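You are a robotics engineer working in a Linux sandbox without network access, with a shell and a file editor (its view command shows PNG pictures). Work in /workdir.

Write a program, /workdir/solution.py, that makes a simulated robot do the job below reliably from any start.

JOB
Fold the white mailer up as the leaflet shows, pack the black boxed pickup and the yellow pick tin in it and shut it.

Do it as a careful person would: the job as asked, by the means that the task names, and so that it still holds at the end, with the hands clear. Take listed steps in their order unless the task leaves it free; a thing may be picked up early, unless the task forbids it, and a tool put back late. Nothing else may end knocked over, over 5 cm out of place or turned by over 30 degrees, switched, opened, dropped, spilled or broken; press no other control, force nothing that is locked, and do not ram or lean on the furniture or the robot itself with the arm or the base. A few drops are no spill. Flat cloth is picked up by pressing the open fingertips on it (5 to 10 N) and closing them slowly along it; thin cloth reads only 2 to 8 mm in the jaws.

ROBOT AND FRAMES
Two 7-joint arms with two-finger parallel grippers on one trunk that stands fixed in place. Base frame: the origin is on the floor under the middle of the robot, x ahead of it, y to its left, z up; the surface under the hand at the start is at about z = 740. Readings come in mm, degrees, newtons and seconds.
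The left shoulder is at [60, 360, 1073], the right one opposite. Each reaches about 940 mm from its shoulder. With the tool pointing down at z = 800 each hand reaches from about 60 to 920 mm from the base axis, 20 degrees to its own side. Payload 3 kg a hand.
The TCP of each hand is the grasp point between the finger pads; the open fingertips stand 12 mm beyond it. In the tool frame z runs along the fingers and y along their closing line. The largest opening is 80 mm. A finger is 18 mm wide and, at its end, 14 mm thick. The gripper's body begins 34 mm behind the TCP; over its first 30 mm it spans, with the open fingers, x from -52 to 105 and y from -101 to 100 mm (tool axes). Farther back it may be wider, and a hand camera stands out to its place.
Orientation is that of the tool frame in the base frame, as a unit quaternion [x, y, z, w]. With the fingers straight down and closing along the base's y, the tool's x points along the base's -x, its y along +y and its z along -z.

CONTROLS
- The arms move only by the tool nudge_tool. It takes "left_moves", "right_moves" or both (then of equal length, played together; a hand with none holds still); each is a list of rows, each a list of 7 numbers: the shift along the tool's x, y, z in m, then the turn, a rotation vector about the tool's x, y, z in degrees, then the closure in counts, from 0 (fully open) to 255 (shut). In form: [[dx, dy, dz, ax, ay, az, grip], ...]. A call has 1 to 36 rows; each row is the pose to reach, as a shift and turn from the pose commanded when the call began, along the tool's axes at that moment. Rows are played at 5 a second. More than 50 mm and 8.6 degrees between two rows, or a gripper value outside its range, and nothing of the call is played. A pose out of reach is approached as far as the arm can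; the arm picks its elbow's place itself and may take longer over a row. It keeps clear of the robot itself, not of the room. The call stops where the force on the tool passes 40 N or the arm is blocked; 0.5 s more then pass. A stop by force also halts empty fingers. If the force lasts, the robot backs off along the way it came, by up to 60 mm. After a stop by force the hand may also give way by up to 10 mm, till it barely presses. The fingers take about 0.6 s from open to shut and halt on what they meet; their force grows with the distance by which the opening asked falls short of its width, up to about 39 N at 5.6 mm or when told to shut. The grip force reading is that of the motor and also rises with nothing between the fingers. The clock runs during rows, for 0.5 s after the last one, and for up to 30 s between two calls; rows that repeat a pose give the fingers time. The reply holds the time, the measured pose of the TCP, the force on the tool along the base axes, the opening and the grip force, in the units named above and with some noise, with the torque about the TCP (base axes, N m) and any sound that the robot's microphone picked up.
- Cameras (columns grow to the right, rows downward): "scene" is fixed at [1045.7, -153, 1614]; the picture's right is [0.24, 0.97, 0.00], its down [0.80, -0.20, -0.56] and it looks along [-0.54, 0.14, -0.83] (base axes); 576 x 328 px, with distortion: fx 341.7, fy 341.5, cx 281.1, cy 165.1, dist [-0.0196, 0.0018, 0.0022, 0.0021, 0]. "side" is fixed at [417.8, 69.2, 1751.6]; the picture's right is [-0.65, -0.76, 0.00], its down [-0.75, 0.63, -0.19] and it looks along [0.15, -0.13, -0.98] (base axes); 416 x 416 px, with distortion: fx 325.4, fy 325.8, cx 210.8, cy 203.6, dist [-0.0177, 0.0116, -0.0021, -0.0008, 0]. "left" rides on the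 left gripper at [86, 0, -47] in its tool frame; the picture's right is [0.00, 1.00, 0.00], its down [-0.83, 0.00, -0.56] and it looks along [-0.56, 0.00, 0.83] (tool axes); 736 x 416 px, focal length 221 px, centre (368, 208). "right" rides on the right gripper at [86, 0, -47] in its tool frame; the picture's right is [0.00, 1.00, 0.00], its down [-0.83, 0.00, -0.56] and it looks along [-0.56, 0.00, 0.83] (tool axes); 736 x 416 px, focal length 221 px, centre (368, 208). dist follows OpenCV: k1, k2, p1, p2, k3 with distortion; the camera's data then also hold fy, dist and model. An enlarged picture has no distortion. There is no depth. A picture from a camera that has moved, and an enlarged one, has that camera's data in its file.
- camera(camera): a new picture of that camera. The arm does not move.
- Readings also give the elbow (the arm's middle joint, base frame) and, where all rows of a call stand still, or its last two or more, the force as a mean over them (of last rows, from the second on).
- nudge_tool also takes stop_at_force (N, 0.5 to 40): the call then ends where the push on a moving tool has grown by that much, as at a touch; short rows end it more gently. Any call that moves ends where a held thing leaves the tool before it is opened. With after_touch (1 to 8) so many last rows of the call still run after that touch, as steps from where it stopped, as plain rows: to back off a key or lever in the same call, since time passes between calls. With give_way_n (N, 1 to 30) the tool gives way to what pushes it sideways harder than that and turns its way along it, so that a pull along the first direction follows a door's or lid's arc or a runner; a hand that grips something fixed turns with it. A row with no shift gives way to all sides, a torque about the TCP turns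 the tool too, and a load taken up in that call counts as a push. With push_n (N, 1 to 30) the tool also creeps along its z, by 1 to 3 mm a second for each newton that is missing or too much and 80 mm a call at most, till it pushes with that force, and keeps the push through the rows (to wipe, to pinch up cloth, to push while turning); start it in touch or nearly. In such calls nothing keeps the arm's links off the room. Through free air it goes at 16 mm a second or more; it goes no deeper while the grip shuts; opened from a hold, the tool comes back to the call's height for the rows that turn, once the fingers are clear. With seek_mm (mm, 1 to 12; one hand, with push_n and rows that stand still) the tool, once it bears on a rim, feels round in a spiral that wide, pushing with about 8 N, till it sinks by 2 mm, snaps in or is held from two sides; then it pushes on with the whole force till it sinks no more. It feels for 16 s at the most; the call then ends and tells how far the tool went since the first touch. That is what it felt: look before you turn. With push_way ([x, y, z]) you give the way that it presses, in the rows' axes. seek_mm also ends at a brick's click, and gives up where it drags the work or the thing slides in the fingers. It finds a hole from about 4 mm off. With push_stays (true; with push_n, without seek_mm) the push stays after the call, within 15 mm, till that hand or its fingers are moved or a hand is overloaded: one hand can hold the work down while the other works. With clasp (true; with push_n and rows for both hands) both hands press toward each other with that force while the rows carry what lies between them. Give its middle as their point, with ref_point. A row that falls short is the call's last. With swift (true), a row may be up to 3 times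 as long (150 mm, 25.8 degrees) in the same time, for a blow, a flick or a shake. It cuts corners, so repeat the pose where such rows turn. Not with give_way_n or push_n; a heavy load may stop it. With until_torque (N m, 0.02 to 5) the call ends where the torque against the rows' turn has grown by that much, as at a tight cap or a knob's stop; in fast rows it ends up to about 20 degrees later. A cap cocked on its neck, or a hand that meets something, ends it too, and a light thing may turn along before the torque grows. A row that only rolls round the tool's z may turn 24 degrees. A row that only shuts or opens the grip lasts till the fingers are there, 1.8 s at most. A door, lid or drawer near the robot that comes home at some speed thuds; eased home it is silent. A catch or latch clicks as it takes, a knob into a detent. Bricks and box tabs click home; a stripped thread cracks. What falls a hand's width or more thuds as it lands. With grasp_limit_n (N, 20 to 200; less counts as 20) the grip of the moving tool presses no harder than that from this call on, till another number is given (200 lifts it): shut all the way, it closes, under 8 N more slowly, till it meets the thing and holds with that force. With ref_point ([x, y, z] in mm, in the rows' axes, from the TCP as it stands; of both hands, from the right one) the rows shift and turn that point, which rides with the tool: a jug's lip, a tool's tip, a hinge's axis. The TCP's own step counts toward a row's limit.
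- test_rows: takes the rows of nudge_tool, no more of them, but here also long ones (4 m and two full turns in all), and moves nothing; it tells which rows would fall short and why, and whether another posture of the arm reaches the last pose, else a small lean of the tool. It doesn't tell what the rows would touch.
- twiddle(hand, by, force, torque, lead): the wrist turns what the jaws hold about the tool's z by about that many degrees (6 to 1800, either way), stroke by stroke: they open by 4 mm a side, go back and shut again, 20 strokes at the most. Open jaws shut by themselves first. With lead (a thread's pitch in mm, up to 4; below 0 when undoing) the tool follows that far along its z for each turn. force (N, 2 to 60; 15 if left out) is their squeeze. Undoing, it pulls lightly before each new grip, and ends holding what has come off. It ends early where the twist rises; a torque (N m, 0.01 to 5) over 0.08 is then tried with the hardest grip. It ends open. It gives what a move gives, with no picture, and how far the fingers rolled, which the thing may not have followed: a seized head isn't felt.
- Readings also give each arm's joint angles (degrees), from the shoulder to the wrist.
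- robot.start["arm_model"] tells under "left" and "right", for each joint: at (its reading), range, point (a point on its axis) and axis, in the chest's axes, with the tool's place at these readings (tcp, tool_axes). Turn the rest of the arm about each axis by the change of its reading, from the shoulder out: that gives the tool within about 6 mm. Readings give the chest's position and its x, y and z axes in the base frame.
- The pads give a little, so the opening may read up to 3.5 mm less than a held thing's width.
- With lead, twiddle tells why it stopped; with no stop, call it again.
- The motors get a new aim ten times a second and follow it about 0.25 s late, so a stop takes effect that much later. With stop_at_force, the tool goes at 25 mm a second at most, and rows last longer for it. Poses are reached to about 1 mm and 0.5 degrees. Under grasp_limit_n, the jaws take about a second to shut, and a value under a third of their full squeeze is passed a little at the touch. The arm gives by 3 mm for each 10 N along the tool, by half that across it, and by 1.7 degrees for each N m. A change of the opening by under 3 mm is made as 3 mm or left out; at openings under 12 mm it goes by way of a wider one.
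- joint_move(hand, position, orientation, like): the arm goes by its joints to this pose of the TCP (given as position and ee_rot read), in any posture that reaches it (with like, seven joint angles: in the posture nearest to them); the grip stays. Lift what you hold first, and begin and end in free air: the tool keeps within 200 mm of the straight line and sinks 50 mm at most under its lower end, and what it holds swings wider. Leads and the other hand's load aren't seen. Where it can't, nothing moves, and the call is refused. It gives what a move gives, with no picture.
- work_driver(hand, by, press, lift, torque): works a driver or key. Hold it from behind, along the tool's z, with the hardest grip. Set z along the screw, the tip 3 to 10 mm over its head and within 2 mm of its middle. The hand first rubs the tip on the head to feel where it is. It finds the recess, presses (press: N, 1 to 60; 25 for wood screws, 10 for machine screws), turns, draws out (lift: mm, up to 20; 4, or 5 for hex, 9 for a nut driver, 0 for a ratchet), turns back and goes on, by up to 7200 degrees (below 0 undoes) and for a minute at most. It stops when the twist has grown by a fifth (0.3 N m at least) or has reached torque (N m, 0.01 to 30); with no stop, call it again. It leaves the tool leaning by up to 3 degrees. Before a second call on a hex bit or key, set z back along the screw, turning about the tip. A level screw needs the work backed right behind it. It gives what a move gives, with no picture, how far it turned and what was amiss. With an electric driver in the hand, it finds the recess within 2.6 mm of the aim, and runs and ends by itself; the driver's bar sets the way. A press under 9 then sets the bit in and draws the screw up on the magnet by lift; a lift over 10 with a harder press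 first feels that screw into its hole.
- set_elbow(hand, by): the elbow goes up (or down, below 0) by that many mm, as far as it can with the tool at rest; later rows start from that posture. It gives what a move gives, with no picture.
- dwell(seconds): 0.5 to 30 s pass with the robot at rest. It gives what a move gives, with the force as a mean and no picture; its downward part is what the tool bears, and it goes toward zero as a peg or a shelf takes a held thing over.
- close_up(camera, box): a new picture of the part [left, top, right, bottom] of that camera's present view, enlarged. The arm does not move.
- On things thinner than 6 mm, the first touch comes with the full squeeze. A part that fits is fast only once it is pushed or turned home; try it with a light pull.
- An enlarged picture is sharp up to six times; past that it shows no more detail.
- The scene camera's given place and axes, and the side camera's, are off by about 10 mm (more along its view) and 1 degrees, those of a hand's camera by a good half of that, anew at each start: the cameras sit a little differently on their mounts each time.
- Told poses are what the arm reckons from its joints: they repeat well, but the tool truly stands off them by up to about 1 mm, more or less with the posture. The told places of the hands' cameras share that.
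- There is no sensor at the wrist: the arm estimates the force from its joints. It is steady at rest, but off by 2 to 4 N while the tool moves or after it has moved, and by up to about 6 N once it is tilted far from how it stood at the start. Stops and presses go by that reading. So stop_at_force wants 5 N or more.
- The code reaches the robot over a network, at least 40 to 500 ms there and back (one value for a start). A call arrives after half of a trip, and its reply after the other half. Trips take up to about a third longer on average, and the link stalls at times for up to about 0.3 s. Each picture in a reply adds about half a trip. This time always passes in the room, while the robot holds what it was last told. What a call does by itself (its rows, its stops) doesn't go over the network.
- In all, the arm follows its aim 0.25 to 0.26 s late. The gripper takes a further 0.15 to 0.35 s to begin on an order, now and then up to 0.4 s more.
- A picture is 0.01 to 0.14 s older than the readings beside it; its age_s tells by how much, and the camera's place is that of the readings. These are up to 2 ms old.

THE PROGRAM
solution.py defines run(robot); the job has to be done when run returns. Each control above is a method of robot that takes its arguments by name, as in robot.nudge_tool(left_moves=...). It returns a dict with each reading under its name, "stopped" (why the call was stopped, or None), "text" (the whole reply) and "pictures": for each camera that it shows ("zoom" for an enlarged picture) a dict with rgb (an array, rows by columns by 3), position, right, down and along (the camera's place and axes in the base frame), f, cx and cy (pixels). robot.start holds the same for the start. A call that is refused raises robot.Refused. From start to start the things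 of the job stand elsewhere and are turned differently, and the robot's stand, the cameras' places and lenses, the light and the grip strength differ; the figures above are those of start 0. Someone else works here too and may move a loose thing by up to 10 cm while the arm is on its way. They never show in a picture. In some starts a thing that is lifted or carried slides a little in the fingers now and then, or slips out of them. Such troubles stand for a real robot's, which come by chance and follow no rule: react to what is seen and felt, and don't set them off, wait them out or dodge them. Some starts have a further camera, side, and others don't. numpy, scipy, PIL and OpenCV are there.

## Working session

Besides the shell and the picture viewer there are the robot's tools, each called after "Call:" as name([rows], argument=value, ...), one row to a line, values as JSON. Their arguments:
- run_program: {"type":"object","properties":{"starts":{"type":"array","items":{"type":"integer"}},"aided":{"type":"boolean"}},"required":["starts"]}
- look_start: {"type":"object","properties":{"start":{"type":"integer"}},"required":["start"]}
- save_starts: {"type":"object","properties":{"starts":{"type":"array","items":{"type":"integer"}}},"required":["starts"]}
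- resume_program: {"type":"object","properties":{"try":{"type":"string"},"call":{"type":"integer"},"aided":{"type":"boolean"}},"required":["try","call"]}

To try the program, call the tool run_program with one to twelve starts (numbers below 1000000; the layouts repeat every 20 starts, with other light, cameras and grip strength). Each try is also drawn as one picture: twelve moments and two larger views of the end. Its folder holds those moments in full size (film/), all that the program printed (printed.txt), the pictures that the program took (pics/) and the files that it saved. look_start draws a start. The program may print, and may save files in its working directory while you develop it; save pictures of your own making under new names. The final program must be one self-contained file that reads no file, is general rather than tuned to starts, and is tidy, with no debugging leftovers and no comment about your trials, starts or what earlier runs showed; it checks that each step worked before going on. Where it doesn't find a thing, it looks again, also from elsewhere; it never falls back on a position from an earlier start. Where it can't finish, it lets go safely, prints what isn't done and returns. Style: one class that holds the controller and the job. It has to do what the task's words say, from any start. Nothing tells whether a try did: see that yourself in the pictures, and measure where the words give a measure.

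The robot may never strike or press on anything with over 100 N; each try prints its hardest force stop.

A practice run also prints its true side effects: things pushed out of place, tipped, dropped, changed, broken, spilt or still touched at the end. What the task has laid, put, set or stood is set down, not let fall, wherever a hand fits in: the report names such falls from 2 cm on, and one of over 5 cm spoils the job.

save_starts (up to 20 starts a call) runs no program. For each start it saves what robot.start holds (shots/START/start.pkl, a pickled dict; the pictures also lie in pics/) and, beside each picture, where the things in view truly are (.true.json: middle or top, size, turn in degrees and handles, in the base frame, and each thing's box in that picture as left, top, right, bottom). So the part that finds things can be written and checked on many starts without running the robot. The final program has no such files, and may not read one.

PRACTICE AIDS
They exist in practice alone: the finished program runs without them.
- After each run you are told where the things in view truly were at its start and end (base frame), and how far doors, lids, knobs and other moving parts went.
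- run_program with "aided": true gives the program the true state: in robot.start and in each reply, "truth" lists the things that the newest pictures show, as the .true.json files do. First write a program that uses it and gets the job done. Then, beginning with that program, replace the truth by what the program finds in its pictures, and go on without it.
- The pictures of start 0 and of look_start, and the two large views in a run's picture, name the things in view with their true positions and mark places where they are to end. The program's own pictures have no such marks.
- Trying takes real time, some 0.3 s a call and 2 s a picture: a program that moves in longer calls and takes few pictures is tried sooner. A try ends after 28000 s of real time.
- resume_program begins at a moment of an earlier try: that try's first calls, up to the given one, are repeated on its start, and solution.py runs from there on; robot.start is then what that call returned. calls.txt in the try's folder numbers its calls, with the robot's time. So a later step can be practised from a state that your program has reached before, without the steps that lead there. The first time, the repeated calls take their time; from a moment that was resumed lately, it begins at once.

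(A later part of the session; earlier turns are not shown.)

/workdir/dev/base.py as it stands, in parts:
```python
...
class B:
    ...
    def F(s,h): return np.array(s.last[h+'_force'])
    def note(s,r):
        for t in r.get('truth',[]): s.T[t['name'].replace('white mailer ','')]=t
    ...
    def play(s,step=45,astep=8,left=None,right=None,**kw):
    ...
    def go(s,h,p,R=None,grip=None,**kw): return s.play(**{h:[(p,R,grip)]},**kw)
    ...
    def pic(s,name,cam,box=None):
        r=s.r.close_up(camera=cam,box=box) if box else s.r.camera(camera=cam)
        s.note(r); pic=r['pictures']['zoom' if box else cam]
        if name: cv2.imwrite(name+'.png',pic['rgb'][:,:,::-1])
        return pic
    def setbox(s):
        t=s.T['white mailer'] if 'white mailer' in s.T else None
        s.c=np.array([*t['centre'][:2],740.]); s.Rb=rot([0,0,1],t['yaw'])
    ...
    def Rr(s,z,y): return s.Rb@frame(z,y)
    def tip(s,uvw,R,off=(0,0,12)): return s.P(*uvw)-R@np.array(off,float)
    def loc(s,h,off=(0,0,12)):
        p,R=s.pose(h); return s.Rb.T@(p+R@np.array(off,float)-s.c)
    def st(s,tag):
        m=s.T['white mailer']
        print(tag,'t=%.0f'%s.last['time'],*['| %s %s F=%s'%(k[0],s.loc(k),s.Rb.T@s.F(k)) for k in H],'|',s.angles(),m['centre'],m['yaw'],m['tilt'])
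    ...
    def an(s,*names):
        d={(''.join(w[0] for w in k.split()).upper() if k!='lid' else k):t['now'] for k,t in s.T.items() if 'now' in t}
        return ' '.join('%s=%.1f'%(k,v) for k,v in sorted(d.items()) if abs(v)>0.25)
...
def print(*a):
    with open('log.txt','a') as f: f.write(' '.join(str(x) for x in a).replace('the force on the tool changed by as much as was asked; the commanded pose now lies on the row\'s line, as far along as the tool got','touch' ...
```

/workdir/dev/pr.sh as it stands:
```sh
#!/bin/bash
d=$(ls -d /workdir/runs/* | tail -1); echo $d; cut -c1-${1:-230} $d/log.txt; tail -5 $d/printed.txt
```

View /workdir/runs/003_start8/rect.png

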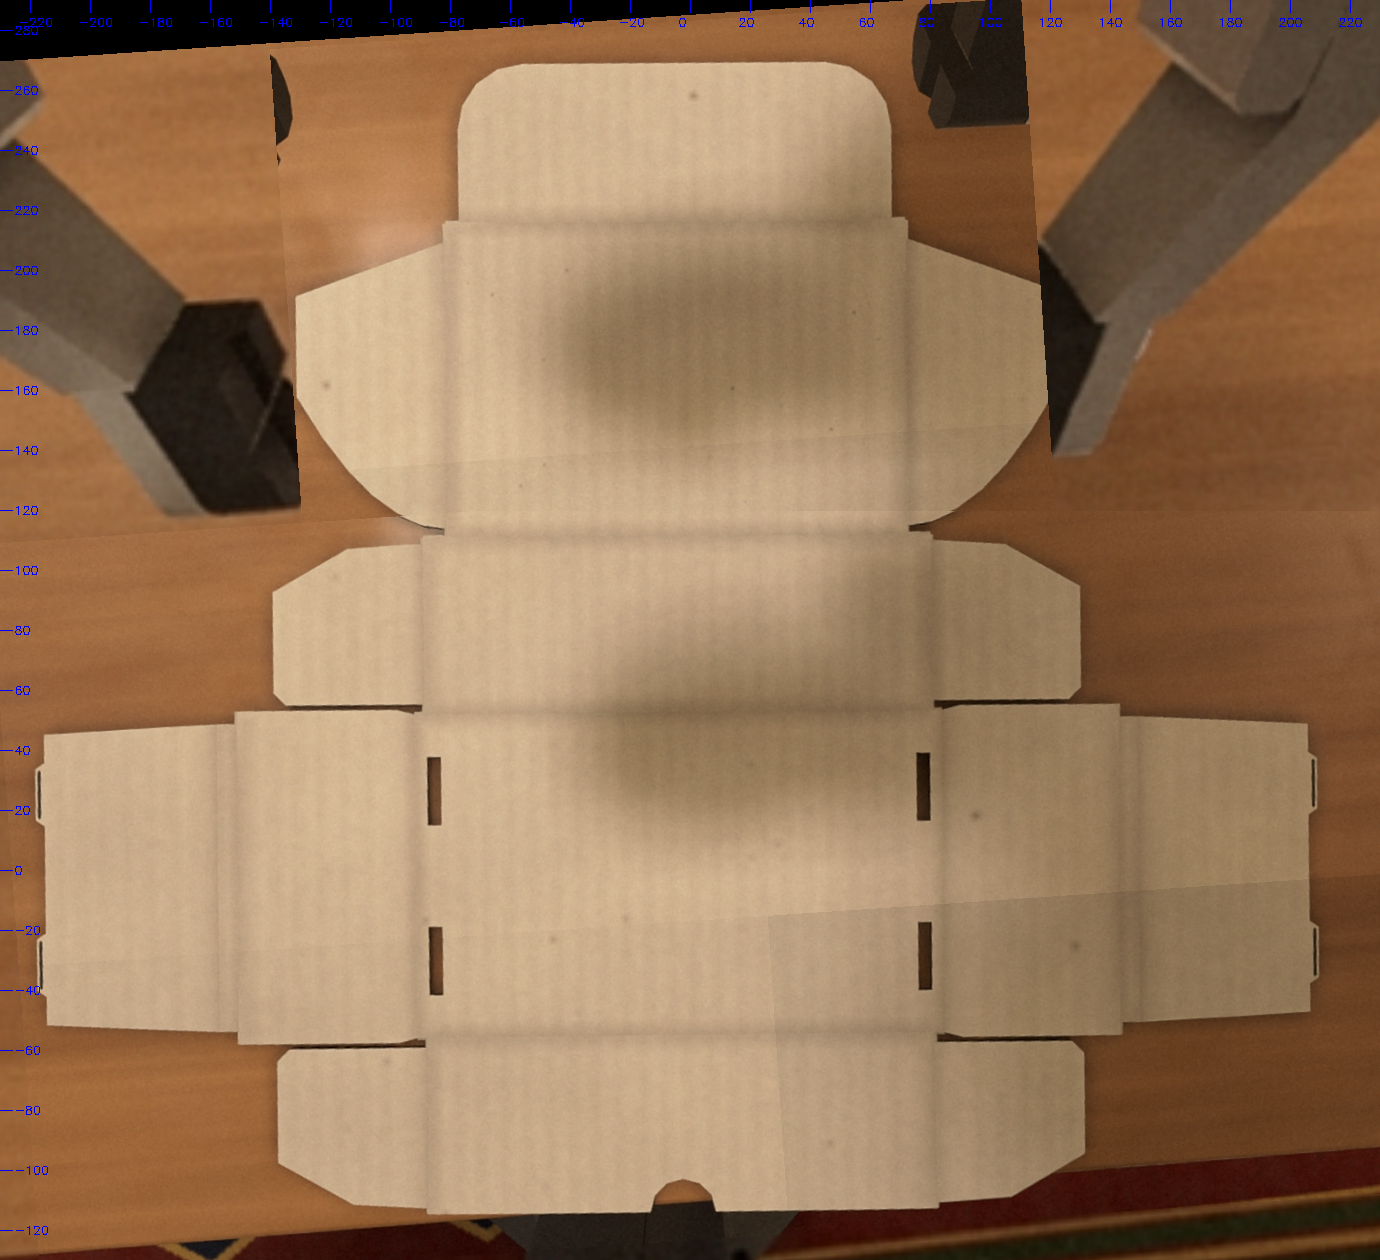

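View /workdir/runs/002_start14/leaf_r.png

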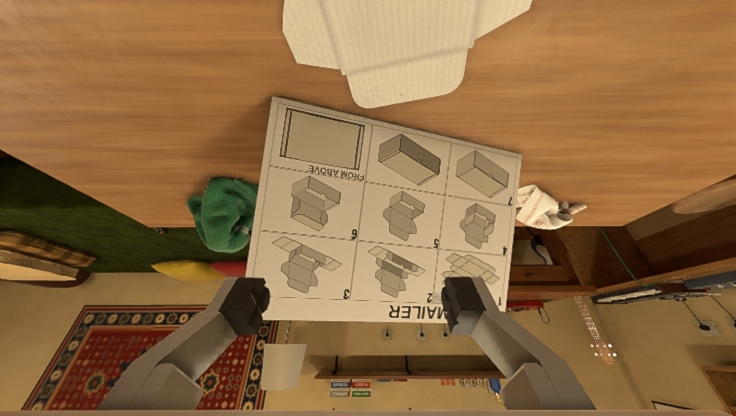

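View /workdir/runs/016_start1/film.png

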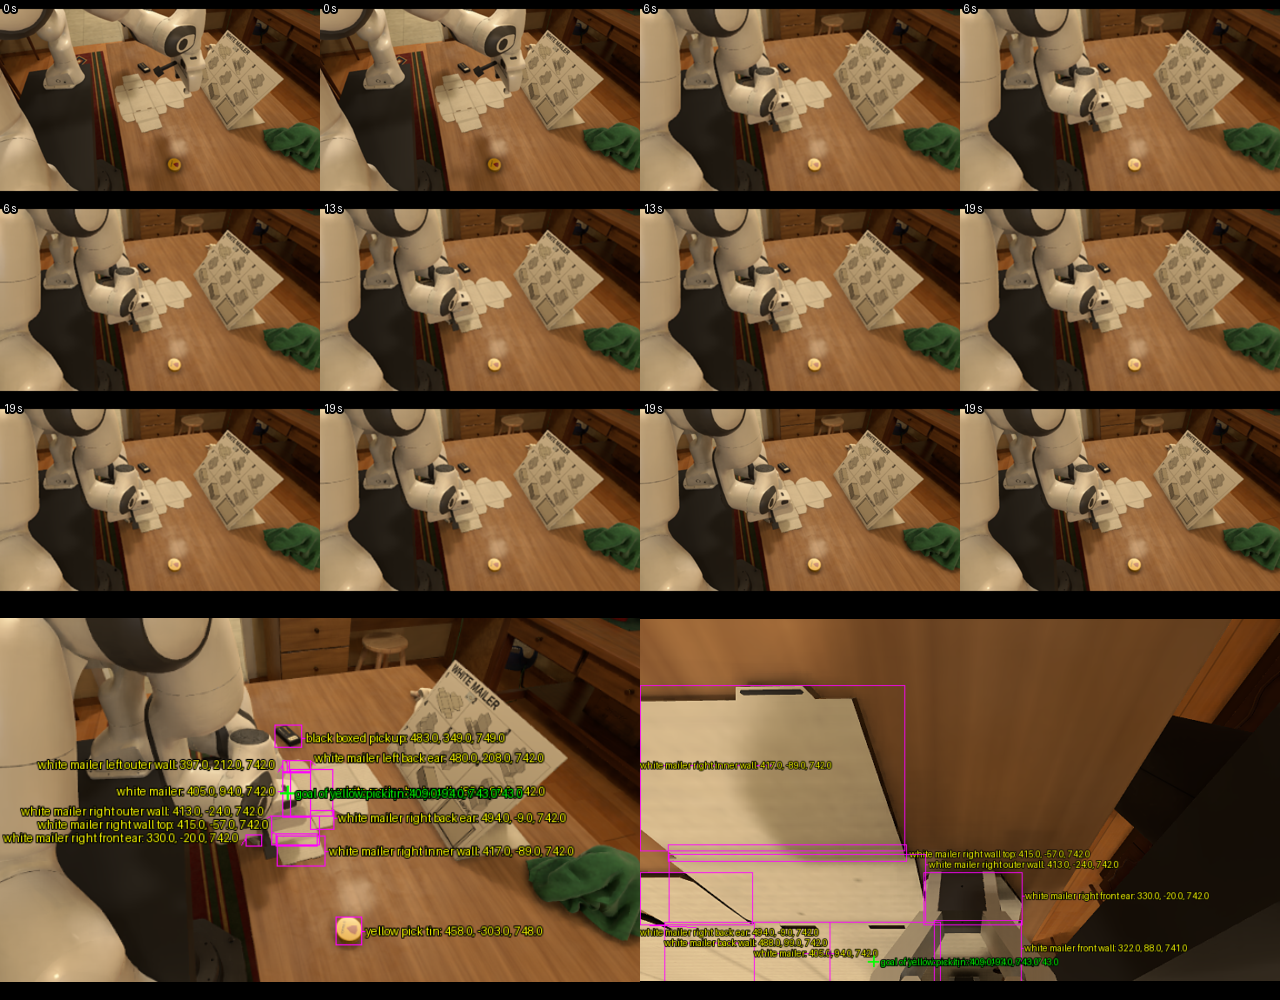

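```bash
cd /workdir; cat dev/base.py > solution.py; cat >> solution.py <<'EOF'
def run(robot):
    b=B(robot); b.setbox()
    RL=b.Rr([0.25,0,-0.97],[0,1,0])
    RR=b.Rr([0,0,-1],[0,-1,0])
    off=(-8.7,0,11.6); V=0; U=210.7
    T=lambda u,w,R=RR:(b.tip((u,V,w),R,off),R)
    b.play(left=[(b.tip((-40,V,150),RL),RL,255),(b.tip((-40,V,14),RL),RL,255)],right=[(*T(U+6,150),255),T(U+4,10)])
    b.play(right=[T(U+4,-3)],step=2,stop_at_force=6); w0=b.loc('right',off)[2]+0.5; print('w0',w0)
    b.play(right=[T(U+4,w0+1)])
    b.go('left',b.tip((-40,V,0),RL),step=2,stop_at_force=6)
    pl=b.cmd['left'][0]+b.Rb@[0,0,-5]
    b.play(right=[T(U+3,w0)],left=[(pl,RL)],step=2); b.st('low')
    u0=U-2.6
    b.play(right=[T(U,w0),T(u0,w0)],left=[(pl,RL),(pl+b.Rb@[1.5,0,0],RL)],step=1); b.st('in')
    L=200
    for w in (1,2,3,4,5,6,7,8,10,12,15,18,22,26,30,35,40):
        u=u0-(L-np.sqrt(L*L-w*w))
        b.play(right=[T(u,w0+w)]*2); b.st('w%d'%w)
        print('     edge z',b.T['right inner wall']['handles'],b.T['right inner wall']['centre'])
        if w>4 and b.T['right inner wall']['handles'][0][2]<743: break
EOF
```

```text
(no output)
```

Call:
run_program(starts=[1], aided=true)

```text
start 1: the program ran to its end; ended at 30 s after 23 calls; force stops 0; side effects: mailer is still touched; picture: runs/017_start1/film.png
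truly, at the start (base frame, mm): white mailer middle [405.0, 94.0, 741.0], turned -86.0 degrees; black boxed pickup middle [483.0, 349.0, 749.0], turned -71.0 degrees; white mailer inside top [409.0, 94.0, 743.0], turned -86.0 degrees; yellow pick tin middle [458.0, -303.0, 748.0], turned -120.0 degrees; white mailer right back ear middle [494.0, -9.0, 741.0], turned to 0.0 degrees (shut 90.0, open 0.0); white mailer left inner wall middle [393.0, 276.0, 741.0], turned to 0.0 degrees (shut 90.0, open 0.0); white mailer right lid wing middle [577.0, 6.0, 741.0], turned to 0.0 degrees (shut 90.0, open 0.0); white mailer left back ear middle [480.0, 207.0, 741.0], turned to 0.0 degrees (shut 90.0, open 0.0); white mailer right inner wall middle [417.0, -89.0, 741.0], turned to 0.0 degrees (shut 90.0, open 0.0); white mailer left wall top middle [395.0, 244.0, 741.0], turned to 0.0 degrees (shut 90.0, open 0.0); white mailer right wall top middle [415.0, -57.0, 741.0], turned to 0.0 degrees (shut 90.0, open 0.0); white mailer left outer wall middle [397.0, 211.0, 741.0], turned to -0.0 degrees (shut 90.0, open 0.0); white mailer right outer wall middle [413.0, -24.0, 741.0], turned to -0.0 degrees (shut 90.0, open 0.0); white mailer left lid wing middle [564.0, 203.0, 741.0], turned to 0.0 degrees (shut 90.0, open 0.0); white mailer back wall middle [488.0, 99.0, 741.0], turned to -0.0 degrees (shut 90.0, open 0.0); white mailer left front ear middle [316.0, 196.0, 741.0], turned to -0.0 degrees (shut 90.0, open 0.0)
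truly, at the end (base frame, mm): white mailer middle [405.0, 94.0, 741.0], turned -86.0 degrees; black boxed pickup middle [483.0, 349.0, 749.0], turned -71.0 degrees; white mailer inside top [409.0, 94.0, 743.0], turned -86.0 degrees; yellow pick tin middle [458.0, -303.0, 748.0], turned -120.0 degrees; white mailer right inner wall middle [417.0, -89.0, 743.0], turned to 1.2 degrees (shut 90.0, open 0.0); white mailer left outer wall middle [397.0, 211.0, 741.0], turned to 0.0 degrees (shut 90.0, open 0.0); white mailer right wall top middle [415.0, -57.0, 742.0], turned to 1.1 degrees (shut 90.0, open 0.0); white mailer back wall middle [488.0, 99.0, 742.0], turned to 0.0 degrees (shut 90.0, open 0.0); white mailer front wall middle [322.0, 88.0, 742.0], turned to 0.0 degrees (shut 90.0, open 0.0); white mailer left back ear middle [480.0, 207.0, 742.0], turned to 0.0 degrees (shut 90.0, open 0.0); white mailer left front ear middle [316.0, 197.0, 742.0], turned to 0.0 degrees (shut 90.0, open 0.0); white mailer right outer wall middle [413.0, -24.0, 741.0], turned to -0.0 degrees (shut 90.0, open 0.0); white mailer left wall top middle [395.0, 244.0, 742.0], turned to -0.0 degrees (shut 90.0, open 0.0); white mailer left inner wall middle [393.0, 276.0, 742.0], turned to -0.0 degrees (shut 90.0, open 0.0); white mailer right back ear middle [494.0, -9.0, 742.0], turned to 0.0 degrees (shut 90.0, open 0.0); white mailer right front ear middle [330.0, -20.0, 742.0], turned to 0.0 degrees (shut 90.0, open 0.0)
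truly, parts that move: white mailer right back ear turns from 90 (shut) to 0 (open) degrees: 0 at the start, 0 to 0 on the way, 0 at the end; white mailer left inner wall turns from 90 (shut) to 0 (open) degrees: 0 at the start, 0 to 0 on the way, -0 at the end; white mailer right lid wing turns from 90 (shut) to 0 (open) degrees: 0 at the start, 0 to 0 on the way, 0 at the end; white mailer left back ear turns from 90 (shut) to 0 (open) degrees: 0 at the start, 0 to 0 on the way, 0 at the end; white mailer right inner wall turns from 90 (shut) to 0 (open) degrees: 0 at the start, 0 to 1.7 on the way, 1.2 at the end; white mailer left wall top turns from 90 (shut) to 0 (open) degrees: 0 at the start, 0 to 0 on the way, -0 at the end; white mailer right wall top turns from 90 (shut) to 0 (open) degrees: 0 at the start, 0 to 1.9 on the way, 1.1 at the end; white mailer left outer wall turns from 90 (shut) to 0 (open) degrees: -0 at the start, -0 to -0 on the way, 0 at the end
```

```bash
cd /workdir; sh dev/pr.sh
```

```text
/workdir/runs/017_start1
STOP stopped in row 7 (right hand): touch
w0 1.1118961146029278
STOP stopped in row 6 (left hand): touch
low t=10 | l [-39.8   0.    4.7] F=[-0.7 -2.3 16.7] | r [222.7   0.6   0.7] F=[2.4 0.  1.3] |  [405.0, 94.0, 741.0] -86.0 0
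in t=12 | l [-39.8   0.    4.7] F=[-3.9 -4.1 18.3] | r [220.5   0.4   1.1] F=[9.9 0.3 1.1] |  [405.0, 94.0, 741.0] -86.0 0
w1 t=13 | l [-39.8   0.    4.7] F=[-3.8 -4.  18.2] | r [220.5   0.4   1.1] F=[9.8 0.3 1.1] |  [405.0, 94.0, 741.0] -86.0 0
     edge z [[419.0, -110.0, 741.0]] [417.0, -89.0, 741.0]
w2 t=14 | l [-39.8   0.1   4.7] F=[-3.8 -3.9 18.3] | r [220.3   0.3   2.3] F=[ 9.9  0.9 -0.1] | ROW=0.4 [405.0, 94.0, 741.0] -86.0 0
     edge z [[419.0, -110.0, 742.0]] [417.0, -89.0, 742.0]
w3 t=15 | l [-39.8   0.1   4.7] F=[-3.8 -4.  18.2] | r [220.4   0.2   2.9] F=[10.1  1.2 -0.2] | ROW=0.7 [405.0, 94.0, 741.0] -86.0 0
     edge z [[419.0, -110.0, 743.0]] [417.0, -89.0, 743.0]
w4 t=16 | l [-39.8   0.1   4.7] F=[-3.8 -4.  18.1] | r [220.5   0.3   3.9] F=[ 9.9  1.4 -0.1] | RIW=0.5 ROW=0.8 RWT=0.6 [405.0, 94.0, 741.0] -86.0 0
     edge z [[419.0, -110.0, 744.0]] [417.0, -89.0, 743.0]
w5 t=17 | l [-39.8   0.1   4.7] F=[-3.8 -4.  18.2] | r [220.2   0.2   5.5] F=[9.8 1.6 0.4] | RIW=1.0 ROW=1.0 RWT=1.1 [405.0, 94.0, 741.0] -86.0 0
     edge z [[419.0, -110.0, 745.0]] [417.0, -89.0, 744.0]
w6 t=18 | l [-39.8   0.1   4.7] F=[-3.9 -3.9 18.3] | r [220.2   0.2   6. ] F=[9.9 1.7 0. ] | RIW=1.2 ROW=1.0 RWT=1.4 [405.0, 94.0, 741.0] -86.0 0
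     edge z [[419.0, -110.0, 746.0]] [417.0, -89.0, 745.0]
w7 t=19 | l [-39.8   0.1   4.7] F=[-3.8 -3.8 18. ] | r [220.3   0.3   7.2] F=[10.1  1.5  0.1] | RIW=1.7 ROW=1.0 RWT=1.9 [405.0, 94.0, 741.0] -86.0 0
     edge z [[418.0, -110.0, 747.0]] [417.0, -89.0, 745.0]
w8 t=20 | l [-39.8   0.1   4.7] F=[-3.5 -3.7 18. ] | r [216.8   0.    8.6] F=[ 3.1  0.1 -0.9] | RIW=1.2 RWT=1.1 [405.0, 94.0, 741.0] -86.0 0
     edge z [[418.0, -110.0, 744.0]] [417.0, -89.0, 743.0]
w10 t=21 | l [-39.8   0.1   4.7] F=[-3.7 -3.9 18.2] | r [216.8  -0.1  10.8] F=[ 2.7  0.4 -1. ] | RIW=1.2 RWT=1.1 [405.0, 94.0, 741.0] -86.0 0
     edge z [[419.0, -110.0, 744.0]] [417.0, -89.0, 743.0]
w12 t=22 | l [-39.8   0.1   4.7] F=[-3.9 -4.2 18.9] | r [216.9   0.1  12.9] F=[1.9 0.7 0. ] | RIW=1.2 RWT=1.1 [405.0, 94.0, 741.0] -86.0 0
     edge z [[419.0, -110.0, 744.0]] [417.0, -89.0, 743.0]
w15 t=23 | l [-39.8   0.1   4.7] F=[-3.5 -3.7 18.2] | r [216.9  -0.1  15.9] F=[ 1.7  0.9 -0.4] | RIW=1.2 RWT=1.1 [405.0, 94.0, 741.0] -86.0 0
     edge z [[419.0, -110.0, 744.0]] [417.0, -89.0, 743.0]
w18 t=24 | l [-39.8   0.2   4.7] F=[-3.5 -3.8 18.3] | r [216.3   0.   18.7] F=[ 1.4  0.1 -0.3] | RIW=1.2 RWT=1.1 [405.0, 94.0, 741.0] -86.0 0
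     edge z [[419.0, -110.0, 744.0]] [417.0, -89.0, 743.0]
w22 t=25 | l [-39.8   0.2   4.7] F=[-3.5 -3.6 18. ] | r [216.4  -0.2  22.8] F=[1.1 0.2 0.1] | RIW=1.2 RWT=1.1 [405.0, 94.0, 741.0] -86.0 0
     edge z [[419.0, -110.0, 744.0]] [417.0, -89.0, 743.0]
w26 t=26 | l [-39.8   0.2   4.7] F=[-3.6 -3.5 17.9] | r [215.1   0.2  26.3] F=[1.1 1.3 0.4] | RIW=1.2 RWT=1.1 [405.0, 94.0, 741.0] -86.0 0
     edge z [[419.0, -110.0, 744.0]] [417.0, -89.0, 743.0]
w30 t=28 | l [-39.8   0.2   4.7] F=[-3.5 -3.6 18. ] | r [215.3  -0.2  30.7] F=[ 1.7  0.5 -0.3] | RIW=1.2 RWT=1.1 [405.0, 94.0, 741.0] -86.0 0
     edge z [[419.0, -110.0, 744.0]] [417.0, -89.0, 743.0]
w35 t=28 | l [-39.8   0.3   4.7] F=[-3.6 -3.6 17.9] | r [214.6   0.5  35.6] F=[0.8 0.5 0.5] | RIW=1.2 RWT=1.1 [405.0, 94.0, 741.0] -86.0 0
     edge z [[419.0, -110.0, 744.0]] [417.0, -89.0, 743.0]
w40 t=30 | l [-39.7   0.2   4.7] F=[-3.4 -3.5 18.1] | r [213.3   0.7  41.3] F=[0.9 0.5 0.5] | RIW=1.2 RWT=1.1 [405.0, 94.0, 741.0] -86.0 0
     edge z [[419.0, -110.0, 744.0]] [417.0, -89.0, 743.0]
```

```bash
cd /workdir; cat dev/base.py > solution.py; cat >> solution.py <<'EOF'
def run(robot):
    b=B(robot); b.setbox()
    RL=b.Rr([0.25,0,-0.97],[0,1,0])
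    RR=b.Rr([0,0,-1],[0,-1,0])
    off=(-8.7,0,11.6); V=0; U=210.7
    T=lambda u,w,R=RR:(b.tip((u,V,w),R,off),R)
    b.play(left=[(b.tip((-40,V,150),RL),RL,255),(b.tip((-40,V,14),RL),RL,255)],right=[(*T(U+6,150),255),T(U+4,10)])
    b.play(right=[T(U+4,-3)],step=2,stop_at_force=6); w0=b.loc('right',off)[2]+0.5; print('w0',w0)
    b.play(right=[T(U+4,w0+1)])
    b.go('left',b.tip((-40,V,0),RL),step=2,stop_at_force=6)
    pl=b.cmd['left'][0]+b.Rb@[0,0,-5]
    b.play(right=[T(U+3,w0)],left=[(pl,RL)],step=2); b.st('low')
    u0=U-2.2
    for att in range(3):
        b.play(right=[T(U+4,b.loc('right',off)[2]),T(U+4,w0)],step=5)
        b.play(right=[T(U,w0),T(u0,w0)],left=[(pl,RL),(pl+b.Rb@[1.5,0,0],RL)],step=1); b.st('in')
        L=120
        for w in (2,4,5,5.5,6,6.5,7,7.5,8,9,10,12,15,18,22,26,30,35,40):
            u=u0-(L-np.sqrt(L*L-w*w))
            b.play(right=[T(u,w0+w)]*2)
            a=[np.radians(b.T['right '+k]['now']) for k in('outer wall','wall top','inner wall')]
            e=59.3*np.sin(a[0])+7*np.sin(a[0]+a[1])+56.4*np.sin(sum(a))
            print(w,b.loc('right',off),b.Rb.T@b.F('right'),b.an(),'edge %.1f'%e)
            if w>4 and e<w-4: break
EOF
```

```text
(no output)
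```

Call:
run_program(starts=[8], aided=true)

```text
start 8: the program ran to its end; ended at 61 s after 51 calls; force stops 0; side effects: mailer is still touched; picture: runs/018_start8/film.png
truly, at the start (base frame, mm): white mailer middle [393.0, -78.0, 741.0], turned -94.0 degrees; black boxed pickup middle [467.0, 215.0, 749.0], turned 5.0 degrees; white mailer inside top [397.0, -78.0, 743.0], turned -94.0 degrees; yellow pick tin middle [498.0, -447.0, 748.0], turned -68.0 degrees; white mailer left back ear middle [482.0, 25.0, 741.0], turned to 0.0 degrees (shut 90.0, open 0.0); white mailer left inner wall middle [405.0, 105.0, 741.0], turned to 0.0 degrees (shut 90.0, open 0.0); white mailer right inner wall middle [380.0, -261.0, 741.0], turned to 0.0 degrees (shut 90.0, open 0.0); white mailer left wall top middle [403.0, 73.0, 741.0], turned to 0.0 degrees (shut 90.0, open 0.0); white mailer right back ear middle [467.0, -192.0, 741.0], turned to 0.0 degrees (shut 90.0, open 0.0); white mailer left lid wing middle [565.0, 9.0, 741.0], turned to 0.0 degrees (shut 90.0, open 0.0); white mailer left outer wall middle [401.0, 40.0, 741.0], turned to -0.0 degrees (shut 90.0, open 0.0); white mailer right wall top middle [382.0, -229.0, 741.0], turned to 0.0 degrees (shut 90.0, open 0.0); white mailer right lid wing middle [552.0, -188.0, 741.0], turned to 0.0 degrees (shut 90.0, open 0.0); white mailer right outer wall middle [385.0, -196.0, 741.0], turned to -0.0 degrees (shut 90.0, open 0.0); white mailer left front ear middle [318.0, 36.0, 741.0], turned to -0.0 degrees (shut 90.0, open 0.0); white mailer back wall middle [476.0, -84.0, 741.0], turned to -0.0 degrees (shut 90.0, open 0.0)
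truly, at the end (base frame, mm): white mailer middle [394.0, -77.0, 741.0], turned -94.0 degrees; black boxed pickup middle [467.0, 215.0, 749.0], turned 5.0 degrees; white mailer inside top [398.0, -78.0, 743.0], turned -94.0 degrees; yellow pick tin middle [498.0, -447.0, 748.0], turned -68.0 degrees; white mailer right inner wall middle [381.0, -260.0, 744.0], turned to 1.3 degrees (shut 90.0, open 0.0); white mailer right wall top middle [384.0, -228.0, 742.0], turned to 1.2 degrees (shut 90.0, open 0.0); white mailer left outer wall middle [401.0, 40.0, 742.0], turned to 0.0 degrees (shut 90.0, open 0.0); white mailer front wall middle [311.0, -72.0, 742.0], turned to 0.0 degrees (shut 90.0, open 0.0); white mailer back wall middle [477.0, -83.0, 741.0], turned to 0.0 degrees (shut 90.0, open 0.0); white mailer right outer wall middle [386.0, -195.0, 742.0], turned to 0.6 degrees (shut 90.0, open 0.0); white mailer left back ear middle [483.0, 26.0, 742.0], turned to 0.0 degrees (shut 90.0, open 0.0); white mailer left front ear middle [319.0, 36.0, 742.0], turned to 0.0 degrees (shut 90.0, open 0.0); white mailer left wall top middle [404.0, 73.0, 742.0], turned to -0.0 degrees (shut 90.0, open 0.0); white mailer right front ear middle [304.0, -180.0, 742.0], turned to 0.0 degrees (shut 90.0, open 0.0); white mailer right back ear middle [468.0, -191.0, 742.0], turned to 0.0 degrees (shut 90.0, open 0.0); white mailer left inner wall middle [406.0, 105.0, 742.0], turned to -0.0 degrees (shut 90.0, open 0.0)
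truly, parts that move: white mailer left back ear turns from 90 (shut) to 0 (open) degrees: 0 at the start, 0 to 0 on the way, 0 at the end; white mailer left inner wall turns from 90 (shut) to 0 (open) degrees: 0 at the start, 0 to 0 on the way, -0 at the end; white mailer right inner wall turns from 90 (shut) to 0 (open) degrees: 0 at the start, -0.1 to 9.5 on the way, 1.3 at the end; white mailer left wall top turns from 90 (shut) to 0 (open) degrees: 0 at the start, 0 to 0 on the way, -0 at the end; white mailer right back ear turns from 90 (shut) to 0 (open) degrees: 0 at the start, 0 to 0 on the way, 0 at the end; white mailer left lid wing turns from 90 (shut) to 0 (open) degrees: 0 at the start, 0 to 0 on the way, 0 at the end; white mailer left outer wall turns from 90 (shut) to 0 (open) degrees: -0 at the start, -0 to -0 on the way, 0 at the end; white mailer right wall top turns from 90 (shut) to 0 (open) degrees: 0 at the start, -0.3 to 10.2 on the way, 1.2 at the end
```

```bash
cd /workdir; sh dev/pr.sh
```

```text
/workdir/runs/018_start8
STOP stopped in row 7 (right hand): touch
w0 0.788150309258981
STOP stopped in row 7 (left hand): touch
low t=10 | l [-39.8   0.1   5.3] F=[-3.  -4.3 10.5] | r [222.3  -0.1   0.1] F=[-1.1 -1.2  2.4] |  [393.0, -78.0, 741.0] -94.0 0
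in t=13 | l [-39.9   0.2   5.3] F=[-5.9 -4.3 11.4] | r [219.6  -0.4   0.5] F=[ 8.4 -0.8  1.7] |  [393.0, -78.0, 741.0] -94.0 0
2 [211.   -0.4   2.2] [ 5.1 -0.6  1.7] ROW=0.6 edge 1.3
4 [210.4   0.1   4.3] [ 7.3 -0.7  1.7] ROW=1.4 RWT=0.3 edge 3.4
5 [210.4   0.2   5.4] [ 5.7 -1.2  2. ] RIW=0.3 ROW=1.7 RWT=0.5 edge 4.5
5.5 [210.4   0.2   5.4] [ 5.7 -1.2  2.1] RIW=0.3 ROW=1.7 RWT=0.5 edge 4.5
6 [210.7   0.2   6.5] [ 5.4 -1.2  2.4] RIW=0.6 ROW=1.9 RWT=0.8 edge 5.5
6.5 [210.7   0.2   6.5] [ 5.5 -1.2  2.4] RIW=0.6 ROW=1.9 RWT=0.8 edge 5.5
7 [210.5   0.3   7.5] [6.4 0.6 2.4] RIW=1.1 ROW=1.9 RWT=1.4 edge 6.7
7.5 [210.5   0.3   7.5] [6.4 0.5 2.4] RIW=1.1 ROW=1.9 RWT=1.4 edge 6.7
8 [210.4   0.4   8.5] [ 5.6 -1.4  2.5] RIW=1.6 ROW=1.5 RWT=1.7 edge 6.7
9 [207.9  -0.2   9.7] [-0.7 -1.3  1.9] RIW=1.2 RWT=1.1 edge 2.6
in t=26 | l [-39.5   0.7   5.4] F=[-5.5 -1.9 10.4] | r [219.8  -0.2   0.1] F=[7.2 0.1 2. ] | RIW=1.1 RWT=1.1 [393.0, -78.0, 741.0] -94.0 0
2 [210.9  -0.2   2.3] [5.7 0.7 1.4] RIW=1.1 ROW=0.9 RWT=1.1 edge 4.2
4 [210.8  -0.2   5. ] [ 5.7 -0.7  1.8] RIW=1.1 ROW=2.1 RWT=1.1 edge 6.8
5 [210.9   0.1   5.8] [6.  0.2 1.4] RIW=1.1 ROW=2.3 RWT=1.4 edge 7.6
5.5 [210.9   0.1   5.8] [ 6.  -0.1  1.5] RIW=1.1 ROW=2.4 RWT=1.4 edge 7.8
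6 [210.9   0.2   5.8] [ 5.9 -0.1  1.4] RIW=1.1 ROW=2.4 RWT=1.4 edge 7.8
6.5 [210.4  -0.1   6.7] [5.7 0.2 1.8] RIW=1.4 ROW=2.5 RWT=1.8 edge 8.7
7 [210.4  -0.1   6.7] [5.6 0.2 1.8] RIW=1.4 ROW=2.5 RWT=1.8 edge 8.7
7.5 [210.4   0.1   7.9] [5.8 0.3 2. ] RIW=1.9 ROW=2.5 RWT=2.2 edge 9.6
8 [210.4   0.1   7.9] [5.8 0.4 1.9] RIW=1.9 ROW=2.5 RWT=2.2 edge 9.6
9 [210.4  -0.1   9.1] [6.2 0.4 2.1] RIW=2.6 ROW=2.5 RWT=2.9 edge 11.1
10 [210.    0.   10.1] [6.4 0.6 2.2] RIW=3.1 ROW=2.4 RWT=3.5 edge 12.0
12 [209.9   0.1  12.3] [ 6.1 -0.3  2.1] RIW=4.2 ROW=2.4 RWT=4.5 edge 14.2
15 [209.3  -0.   15.5] [5.2 0.2 2. ] RIW=5.2 ROW=2.9 RWT=5.6 edge 17.4
18 [208.5   0.1  18.8] [4.6 0.1 2. ] RIW=6.1 ROW=3.6 RWT=6.5 edge 20.7
22 [208.   -0.3  21.9] [3.1 1.5 1.2] RIW=6.9 ROW=4.3 RWT=7.4 edge 23.9
26 [206.9  -0.2  26.3] [3.4 1.1 0.8] RIW=7.5 ROW=5.9 RWT=8.0 edge 28.4
30 [205.4  -0.2  30.8] [2.9 0.2 1.2] RIW=8.5 ROW=7.0 RWT=9.0 edge 32.5
35 [204.1   0.1  35.5] [ 3.5 -0.6  0.9] RIW=8.6 ROW=9.2 RWT=9.3 edge 37.4
40 [202.3   0.   40.4] [ 2.3 -0.4  0.7] RIW=9.5 ROW=10.7 RWT=10.2 edge 42.0
in t=50 | l [-39.5   0.8   5.3] F=[-4.8 -1.6 10.5] | r [219.5   0.   -0.2] F=[5.6 0.6 1.3] | RWT=-0.3 [394.0, -78.0, 741.0] -94.0 0
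2 [210.9   0.1   2. ] [5.5 0.5 0.6] ROW=1.0 RWT=-0.3 edge 1.7
4 [210.7   0.1   4. ] [ 6.2 -0.4  0.4] ROW=1.7 edge 3.5
5 [210.7   0.1   5.2] [ 6.3 -0.7 -0.1] ROW=2.0 edge 4.5
5.5 [210.7   0.1   6. ] [ 6.2 -0.7  0.1] ROW=2.3 RWT=0.4 edge 5.5
6 [210.7   0.1   6. ] [ 6.3 -0.6  0. ] ROW=2.3 RWT=0.4 edge 5.5
6.5 [210.3  -0.2   7.1] [6.2 0.6 0.2] RIW=0.4 ROW=2.5 RWT=0.8 edge 6.6
7 [210.3  -0.2   7.1] [6.4 0.6 0.1] RIW=0.4 ROW=2.5 RWT=0.8 edge 6.6
7.5 [210.4   0.1   7.9] [ 6.3 -0.2 -0.1] RIW=0.8 ROW=2.1 RWT=1.1 edge 6.5
8 [210.4   0.2   7.9] [ 6.2 -0.3 -0.1] RIW=0.8 ROW=2.1 RWT=1.1 edge 6.5
9 [210.3  -0.1   8.9] [ 6.5 -0.6  0.1] RIW=1.3 ROW=2.0 RWT=1.5 edge 7.2
10 [208.2   0.4  10.1] [ 0.3 -0.1 -0.4] RIW=1.3 ROW=0.6 RWT=1.2 edge 3.9
```

```bash
cd /workdir
cat dev/base.py > solution.py; cat >> solution.py <<'EOF'
def run(robot):
    b=B(robot); b.setbox()
    print(robot.start['arm_model']['left'])
    RL=b.Rr([0,-0.3,-0.95],[-1,0,0]); RL1=b.Rr([0,0,-1],[0,1,0])
    RR=b.Rr([0,0.1,-1],[-1,0,0]); RR=b.Rr([0,0,-1],[-1,0,0])
    RL=b.Rr([0,-0.2,-0.97],[1,0,0])
    off=(-8.7,0,11.6); U=30; V=-112.5
    T=lambda v,w,R=RR:(b.tip((U,v,w),R,off),R)
    b.play(left=[(b.tip((-100,30,200),RL1),RL1,255),(b.tip((U,30,150),RL),RL,255),(b.tip((U,30,14),RL),RL,255)],right=[(*T(V-30,200),255),T(V-20,150),T(V-4,10)])
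    print(b.last['left_joint angles'],b.last['right_joint angles'])
    b.play(right=[T(V-4,-3)],step=2,stop_at_force=6); w0=b.loc('right',off)[2]+0.5; print('w0',w0)
    b.play(right=[T(V-4,w0+1)])
    b.go('left',b.tip((U,30,0),RL),step=2,stop_at_force=6)
    pl=b.cmd['left'][0]+b.Rb@[0,0,-6]
    b.play(right=[T(V-3,w0)],left=[(pl,RL)],step=2); b.st('low')
    v0=V+2.6
    def log(t): print(t,b.loc('right',off),b.Rb.T@b.F('right'),b.an(),b.T['white mailer']['centre'],b.T['white mailer']['tilt'])
    b.play(right=[T(V,w0),T(v0,w0)],left=[(pl,RL),(pl+b.Rb@[0,-1.5,0],RL)],step=1); log('in')
    b.play(right=[T(v0,w0+5.5)]*2,step=2); log('up')
    b.play(right=[T(V-3,w0+5.5),T(V-3,w0)],step=2); log('out')
    b.play(right=[T(V,w0),T(v0,w0)],step=1); log('in')
    def arc(a,d=0): 
        a=np.radians(a); return T(v0+58.5*(1-np.cos(a))-2.8*np.sin(a),w0+58.5*np.sin(a)-d)
    a0=0
    for a in (4,8,12,16,20,25,30,35,40,45,50,55,60):
        b.play(right=[arc(x,max(0,x-35)*0.3) for x in np.linspace(a0,a,4)[1:]]+[arc(a,max(0,a-35)*0.3)]*2); a0=a
        log('arc%d'%a)
        if a>6 and b.T['front wall']['now']<a-10: return
    b.pic('a','scene');b.pic('b','side')
    b.play(right=[T(-86,40),T(-105,40),T(-125,40)],step=5); log('rel')
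    a=b.T['front wall']['now']
    if a<25: return
    b.play(right=[T(-125,12)],step=15)
    for v in (-100,-90): b.play(right=[T(v,12)],step=5); log('push')
    b.play(right=[T(-85,25),T(-80,35)],step=5); log('push')
    for v in(-70,-56,-45,-35,-25):
        b.play(right=[T(v,35)]*3,step=4); log('push')
        b.play(right=[T(v-35,35)],step=8); log('rel')
    b.last=robot.dwell(seconds=20); b.note(b.last); log('wait')
EOF
```

```text
(no output)
```

Call:
run_program(starts=[8], aided=true)

```text
start 8: the program ran to its end; ended at 25 s after 13 calls; force stops 0; side effects: mailer is still touched; picture: runs/019_start8/film.png
truly, at the start (base frame, mm): white mailer middle [393.0, -78.0, 741.0], turned -94.0 degrees; black boxed pickup middle [467.0, 215.0, 749.0], turned 5.0 degrees; white mailer inside top [397.0, -78.0, 743.0], turned -94.0 degrees; yellow pick tin middle [498.0, -447.0, 748.0], turned -68.0 degrees; white mailer left back ear middle [482.0, 25.0, 741.0], turned to 0.0 degrees (shut 90.0, open 0.0); white mailer left inner wall middle [405.0, 105.0, 741.0], turned to 0.0 degrees (shut 90.0, open 0.0); white mailer right inner wall middle [380.0, -261.0, 741.0], turned to 0.0 degrees (shut 90.0, open 0.0); white mailer left wall top middle [403.0, 73.0, 741.0], turned to 0.0 degrees (shut 90.0, open 0.0); white mailer right back ear middle [467.0, -192.0, 741.0], turned to 0.0 degrees (shut 90.0, open 0.0); white mailer left lid wing middle [565.0, 9.0, 741.0], turned to 0.0 degrees (shut 90.0, open 0.0); white mailer left outer wall middle [401.0, 40.0, 741.0], turned to -0.0 degrees (shut 90.0, open 0.0); white mailer right wall top middle [382.0, -229.0, 741.0], turned to 0.0 degrees (shut 90.0, open 0.0); white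 mailer right lid wing middle [552.0, -188.0, 741.0], turned to 0.0 degrees (shut 90.0, open 0.0); white mailer right outer wall middle [385.0, -196.0, 741.0], turned to -0.0 degrees (shut 90.0, open 0.0); white mailer left front ear middle [318.0, 36.0, 741.0], turned to -0.0 degrees (shut 90.0, open 0.0); white mailer back wall middle [476.0, -84.0, 741.0], turned to -0.0 degrees (shut 90.0, open 0.0)
truly, at the end (base frame, mm): white mailer middle [394.0, -79.0, 741.0], turned -94.0 degrees; black boxed pickup middle [467.0, 215.0, 749.0], turned 5.0 degrees; white mailer inside top [398.0, -79.0, 743.0], turned -94.0 degrees; yellow pick tin middle [498.0, -447.0, 748.0], turned -68.0 degrees; white mailer front wall middle [311.0, -74.0, 742.0], turned to 0.0 degrees (shut 90.0, open 0.0); white mailer back wall middle [477.0, -85.0, 741.0], turned to -0.0 degrees (shut 90.0, open 0.0); white mailer right front ear middle [305.0, -182.0, 742.0], turned to 0.0 degrees (shut 90.0, open 0.0); white mailer right back ear middle [468.0, -193.0, 742.0], turned to 0.0 degrees (shut 90.0, open 0.0); white mailer right outer wall middle [386.0, -197.0, 742.0], turned to 0.0 degrees (shut 90.0, open 0.0); white mailer right wall top middle [384.0, -230.0, 742.0], turned to -0.0 degrees (shut 90.0, open 0.0); white mailer lid middle [559.0, -90.0, 742.0], turned to 0.0 degrees (shut 90.0, open 0.0); white mailer left front ear middle [319.0, 35.0, 742.0], turned to 0.0 degrees (shut 90.0, open 0.0); white mailer left back ear middle [483.0, 24.0, 742.0], turned to 0.0 degrees (shut 90.0, open 0.0); white mailer left outer wall middle [401.0, 39.0, 742.0], turned to 0.0 degrees (shut 90.0, open 0.0); white mailer right lid wing middle [553.0, -188.0, 742.0], turned to 0.0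 degrees (shut 90.0, open 0.0); white mailer right inner wall middle [382.0, -262.0, 742.0], turned to -0.0 degrees (shut 90.0, open 0.0)
truly, parts that move: white mailer left back ear turns from 90 (shut) to 0 (open) degrees: 0 at the start, 0 to 0 on the way, 0 at the end; white mailer left inner wall turns from 90 (shut) to 0 (open) degrees: 0 at the start, 0 to 0 on the way, 0 at the end; white mailer right inner wall turns from 90 (shut) to 0 (open) degrees: 0 at the start, 0 to 0 on the way, -0 at the end; white mailer left wall top turns from 90 (shut) to 0 (open) degrees: 0 at the start, 0 to 0 on the way, 0 at the end; white mailer right back ear turns from 90 (shut) to 0 (open) degrees: 0 at the start, 0 to 0 on the way, 0 at the end; white mailer left lid wing turns from 90 (shut) to 0 (open) degrees: 0 at the start, 0 to 0 on the way, 0 at the end; white mailer left outer wall turns from 90 (shut) to 0 (open) degrees: -0 at the start, -0 to -0 on the way, 0 at the end; white mailer right wall top turns from 90 (shut) to 0 (open) degrees: 0 at the start, 0 to 0 on the way, -0 at the end
```

```bash
cd /workdir; sh dev/pr.sh 1500
```

```text
/workdir/runs/019_start8
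{'at': [23.13, -6.58, 5.53, 128.45, 0.75, 58.08, 28.22], 'range': [[-164.0, 164.0], [-99.0, 99.0], [-164.0, 164.0], [6.0, 174.0], [-164.0, 164.0], [-33.0, 179.0], [-209.0, 119.0]], 'point': [[60.0, 360.0, 0.0], [60.0, 360.0, 0.0], [26.7, 374.2, 313.9], [98.6, 334.9, 323.3], [423.7, 159.1, 190.5], [423.7, 159.1, 190.5], [501.3, 117.5, 83.5]], 'axis': [[0.0, 0.0, -1.0], [0.3927, 0.9196, 0.0], [0.1054, -0.045, -0.9934], [0.479, 0.8777, 0.0111], [-0.748, 0.4016, 0.5284], [0.4729, 0.8811, -0.0001], [-0.0003, 0.0003, 1.0]], 'slides': [False, False, False, False, False, False, False], 'tcp': [501.3, 117.4, -16.5], 'tool_axes': [[-1.0, 0.0, -0.0003], [0.0, 1.0, -0.0003], [0.0003, -0.0003, -1.0]]}
[16.5, 47.2, 35.2, 107.9, -26.0, 43.4, -119.0] [33.9, 17.6, 5.9, 160.7, -49.7, 2.6, 93.5]
w0 -2.864467598383612
STOP stopped in row 6 (left hand): touch
low t=14 | l [30.2 30.3  4.8] F=[-5.7 -4.6 15.1] | r [  30.  -124.2   -3.7] F=[-1.4 -0.4  0.9] |  [393.0, -78.0, 741.0] -94.0 0
STOP stopped in row 5 (left hand): the arm was blocked (hand on something outside); the commanded pose is now the measured one
in [  30.2 -115.2   -3.2] [-0.2  0.3  0.7]  [393.0, -78.0, 741.0] 0
up [  30.4 -114.    -3.2] [-0.2  0.3  1.2]  [393.0, -78.0, 741.0] 0
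out [  30.5 -120.    -8.3] [-0.3  0.6  1.9]  [393.0, -78.0, 741.0] 0
in [  30.4 -114.3   -8.2] [ 0.  -0.2  2.2]  [394.0, -79.0, 741.0] 0
arc4 [  30.3 -114.3   -4.4] [0.1 0.1 1.8]  [394.0, -79.0, 741.0] 0
arc8 [  30.7 -114.5   -0.1] [ 0.4 -0.1  1.2]  [394.0, -79.0, 741.0] 0
arc12 [  30.4 -113.8    4. ] [ 0.  -0.2  1.5]  [394.0, -79.0, 741.0] 0
```

```bash
cd /workdir; python3 - <<'EOF'
s=open('solution.py').read()
s=s.replace("    print(robot.start['arm_model']['left'])\n","").replace("b.Rb@[0,0,-6]","b.Rb@[0,0,-5]").replace("left=[(pl,RL),(pl+b.Rb@[0,-1.5,0],RL)],step=1); log('in')","step=1); log('in')")
open('solution.py','w').write(s)
EOF
```

```text
(no output)
```

Call:
run_program(starts=[1], aided=true)

```text
start 1: the program ran to its end; ended at 26 s after 13 calls; force stops 0; side effects: mailer is still touched; picture: runs/020_start1/film.png
truly, at the start (base frame, mm): white mailer middle [405.0, 94.0, 741.0], turned -86.0 degrees; black boxed pickup middle [483.0, 349.0, 749.0], turned -71.0 degrees; white mailer inside top [409.0, 94.0, 743.0], turned -86.0 degrees; yellow pick tin middle [458.0, -303.0, 748.0], turned -120.0 degrees; white mailer right back ear middle [494.0, -9.0, 741.0], turned to 0.0 degrees (shut 90.0, open 0.0); white mailer left inner wall middle [393.0, 276.0, 741.0], turned to 0.0 degrees (shut 90.0, open 0.0); white mailer right lid wing middle [577.0, 6.0, 741.0], turned to 0.0 degrees (shut 90.0, open 0.0); white mailer left back ear middle [480.0, 207.0, 741.0], turned to 0.0 degrees (shut 90.0, open 0.0); white mailer right inner wall middle [417.0, -89.0, 741.0], turned to 0.0 degrees (shut 90.0, open 0.0); white mailer left wall top middle [395.0, 244.0, 741.0], turned to 0.0 degrees (shut 90.0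, open 0.0); white mailer right wall top middle [415.0, -57.0, 741.0], turned to 0.0 degrees (shut 90.0, open 0.0); white mailer left outer wall middle [397.0, 211.0, 741.0], turned to -0.0 degrees (shut 90.0, open 0.0); white mailer right outer wall middle [413.0, -24.0, 741.0], turned to -0.0 degrees (shut 90.0, open 0.0); white mailer left lid wing middle [564.0, 203.0, 741.0], turned to 0.0 degrees (shut 90.0, open 0.0); white mailer back wall middle [488.0, 99.0, 741.0], turned to -0.0 degrees (shut 90.0, open 0.0); white mailer left front ear middle [316.0, 196.0, 741.0], turned to -0.0 degrees (shut 90.0, open 0.0)
truly, at the end (base frame, mm): white mailer middle [406.0, 93.0, 741.0], turned -86.0 degrees; black boxed pickup middle [483.0, 349.0, 749.0], turned -71.0 degrees; white mailer inside top [410.0, 93.0, 743.0], turned -86.0 degrees; yellow pick tin middle [458.0, -303.0, 748.0], turned -120.0 degrees; white mailer front wall middle [323.0, 88.0, 742.0], turned to 1.2 degrees (shut 90.0, open 0.0); white mailer back wall middle [490.0, 99.0, 741.0], turned to 0.0 degrees (shut 90.0, open 0.0); white mailer right front ear middle [332.0, -21.0, 742.0], turned to 0.0 degrees (shut 90.0, open 0.0); white mailer right back ear middle [496.0, -10.0, 742.0], turned to 0.0 degrees (shut 90.0, open 0.0); white mailer right outer wall middle [414.0, -25.0, 742.0], turned to 0.0 degrees (shut 90.0, open 0.0); white mailer right wall top middle [417.0, -57.0, 742.0], turned to -0.0 degrees (shut 90.0, open 0.0); white mailer lid middle [572.0, 104.0, 741.0], turned to -0.0 degrees (shut 90.0, open 0.0); white mailer left front ear middle [317.0, 196.0, 742.0], turned to 0.0 degrees (shut 90.0, open 0.0); white mailer left back ear middle [481.0, 207.0, 742.0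], turned to 0.0 degrees (shut 90.0, open 0.0); white mailer right lid wing middle [579.0, 6.0, 742.0], turned to 0.0 degrees (shut 90.0, open 0.0); white mailer left outer wall middle [399.0, 211.0, 742.0], turned to 0.0 degrees (shut 90.0, open 0.0); white mailer right inner wall middle [419.0, -90.0, 742.0], turned to -0.0 degrees (shut 90.0, open 0.0)
truly, parts that move: white mailer right back ear turns from 90 (shut) to 0 (open) degrees: 0 at the start, 0 to 0 on the way, 0 at the end; white mailer left inner wall turns from 90 (shut) to 0 (open) degrees: 0 at the start, 0 to 0 on the way, 0 at the end; white mailer right lid wing turns from 90 (shut) to 0 (open) degrees: 0 at the start, 0 to 0 on the way, 0 at the end; white mailer left back ear turns from 90 (shut) to 0 (open) degrees: 0 at the start, 0 to 0 on the way, 0 at the end; white mailer right inner wall turns from 90 (shut) to 0 (open) degrees: 0 at the start, 0 to 0 on the way, -0 at the end; white mailer left wall top turns from 90 (shut) to 0 (open) degrees: 0 at the start, 0 to 0 on the way, 0 at the end; white mailer right wall top turns from 90 (shut) to 0 (open) degrees: 0 at the start, 0 to 0 on the way, -0 at the end; white mailer left outer wall turns from 90 (shut) to 0 (open) degrees: -0 at the start, -0 to -0 on the way, 0 at the end
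```

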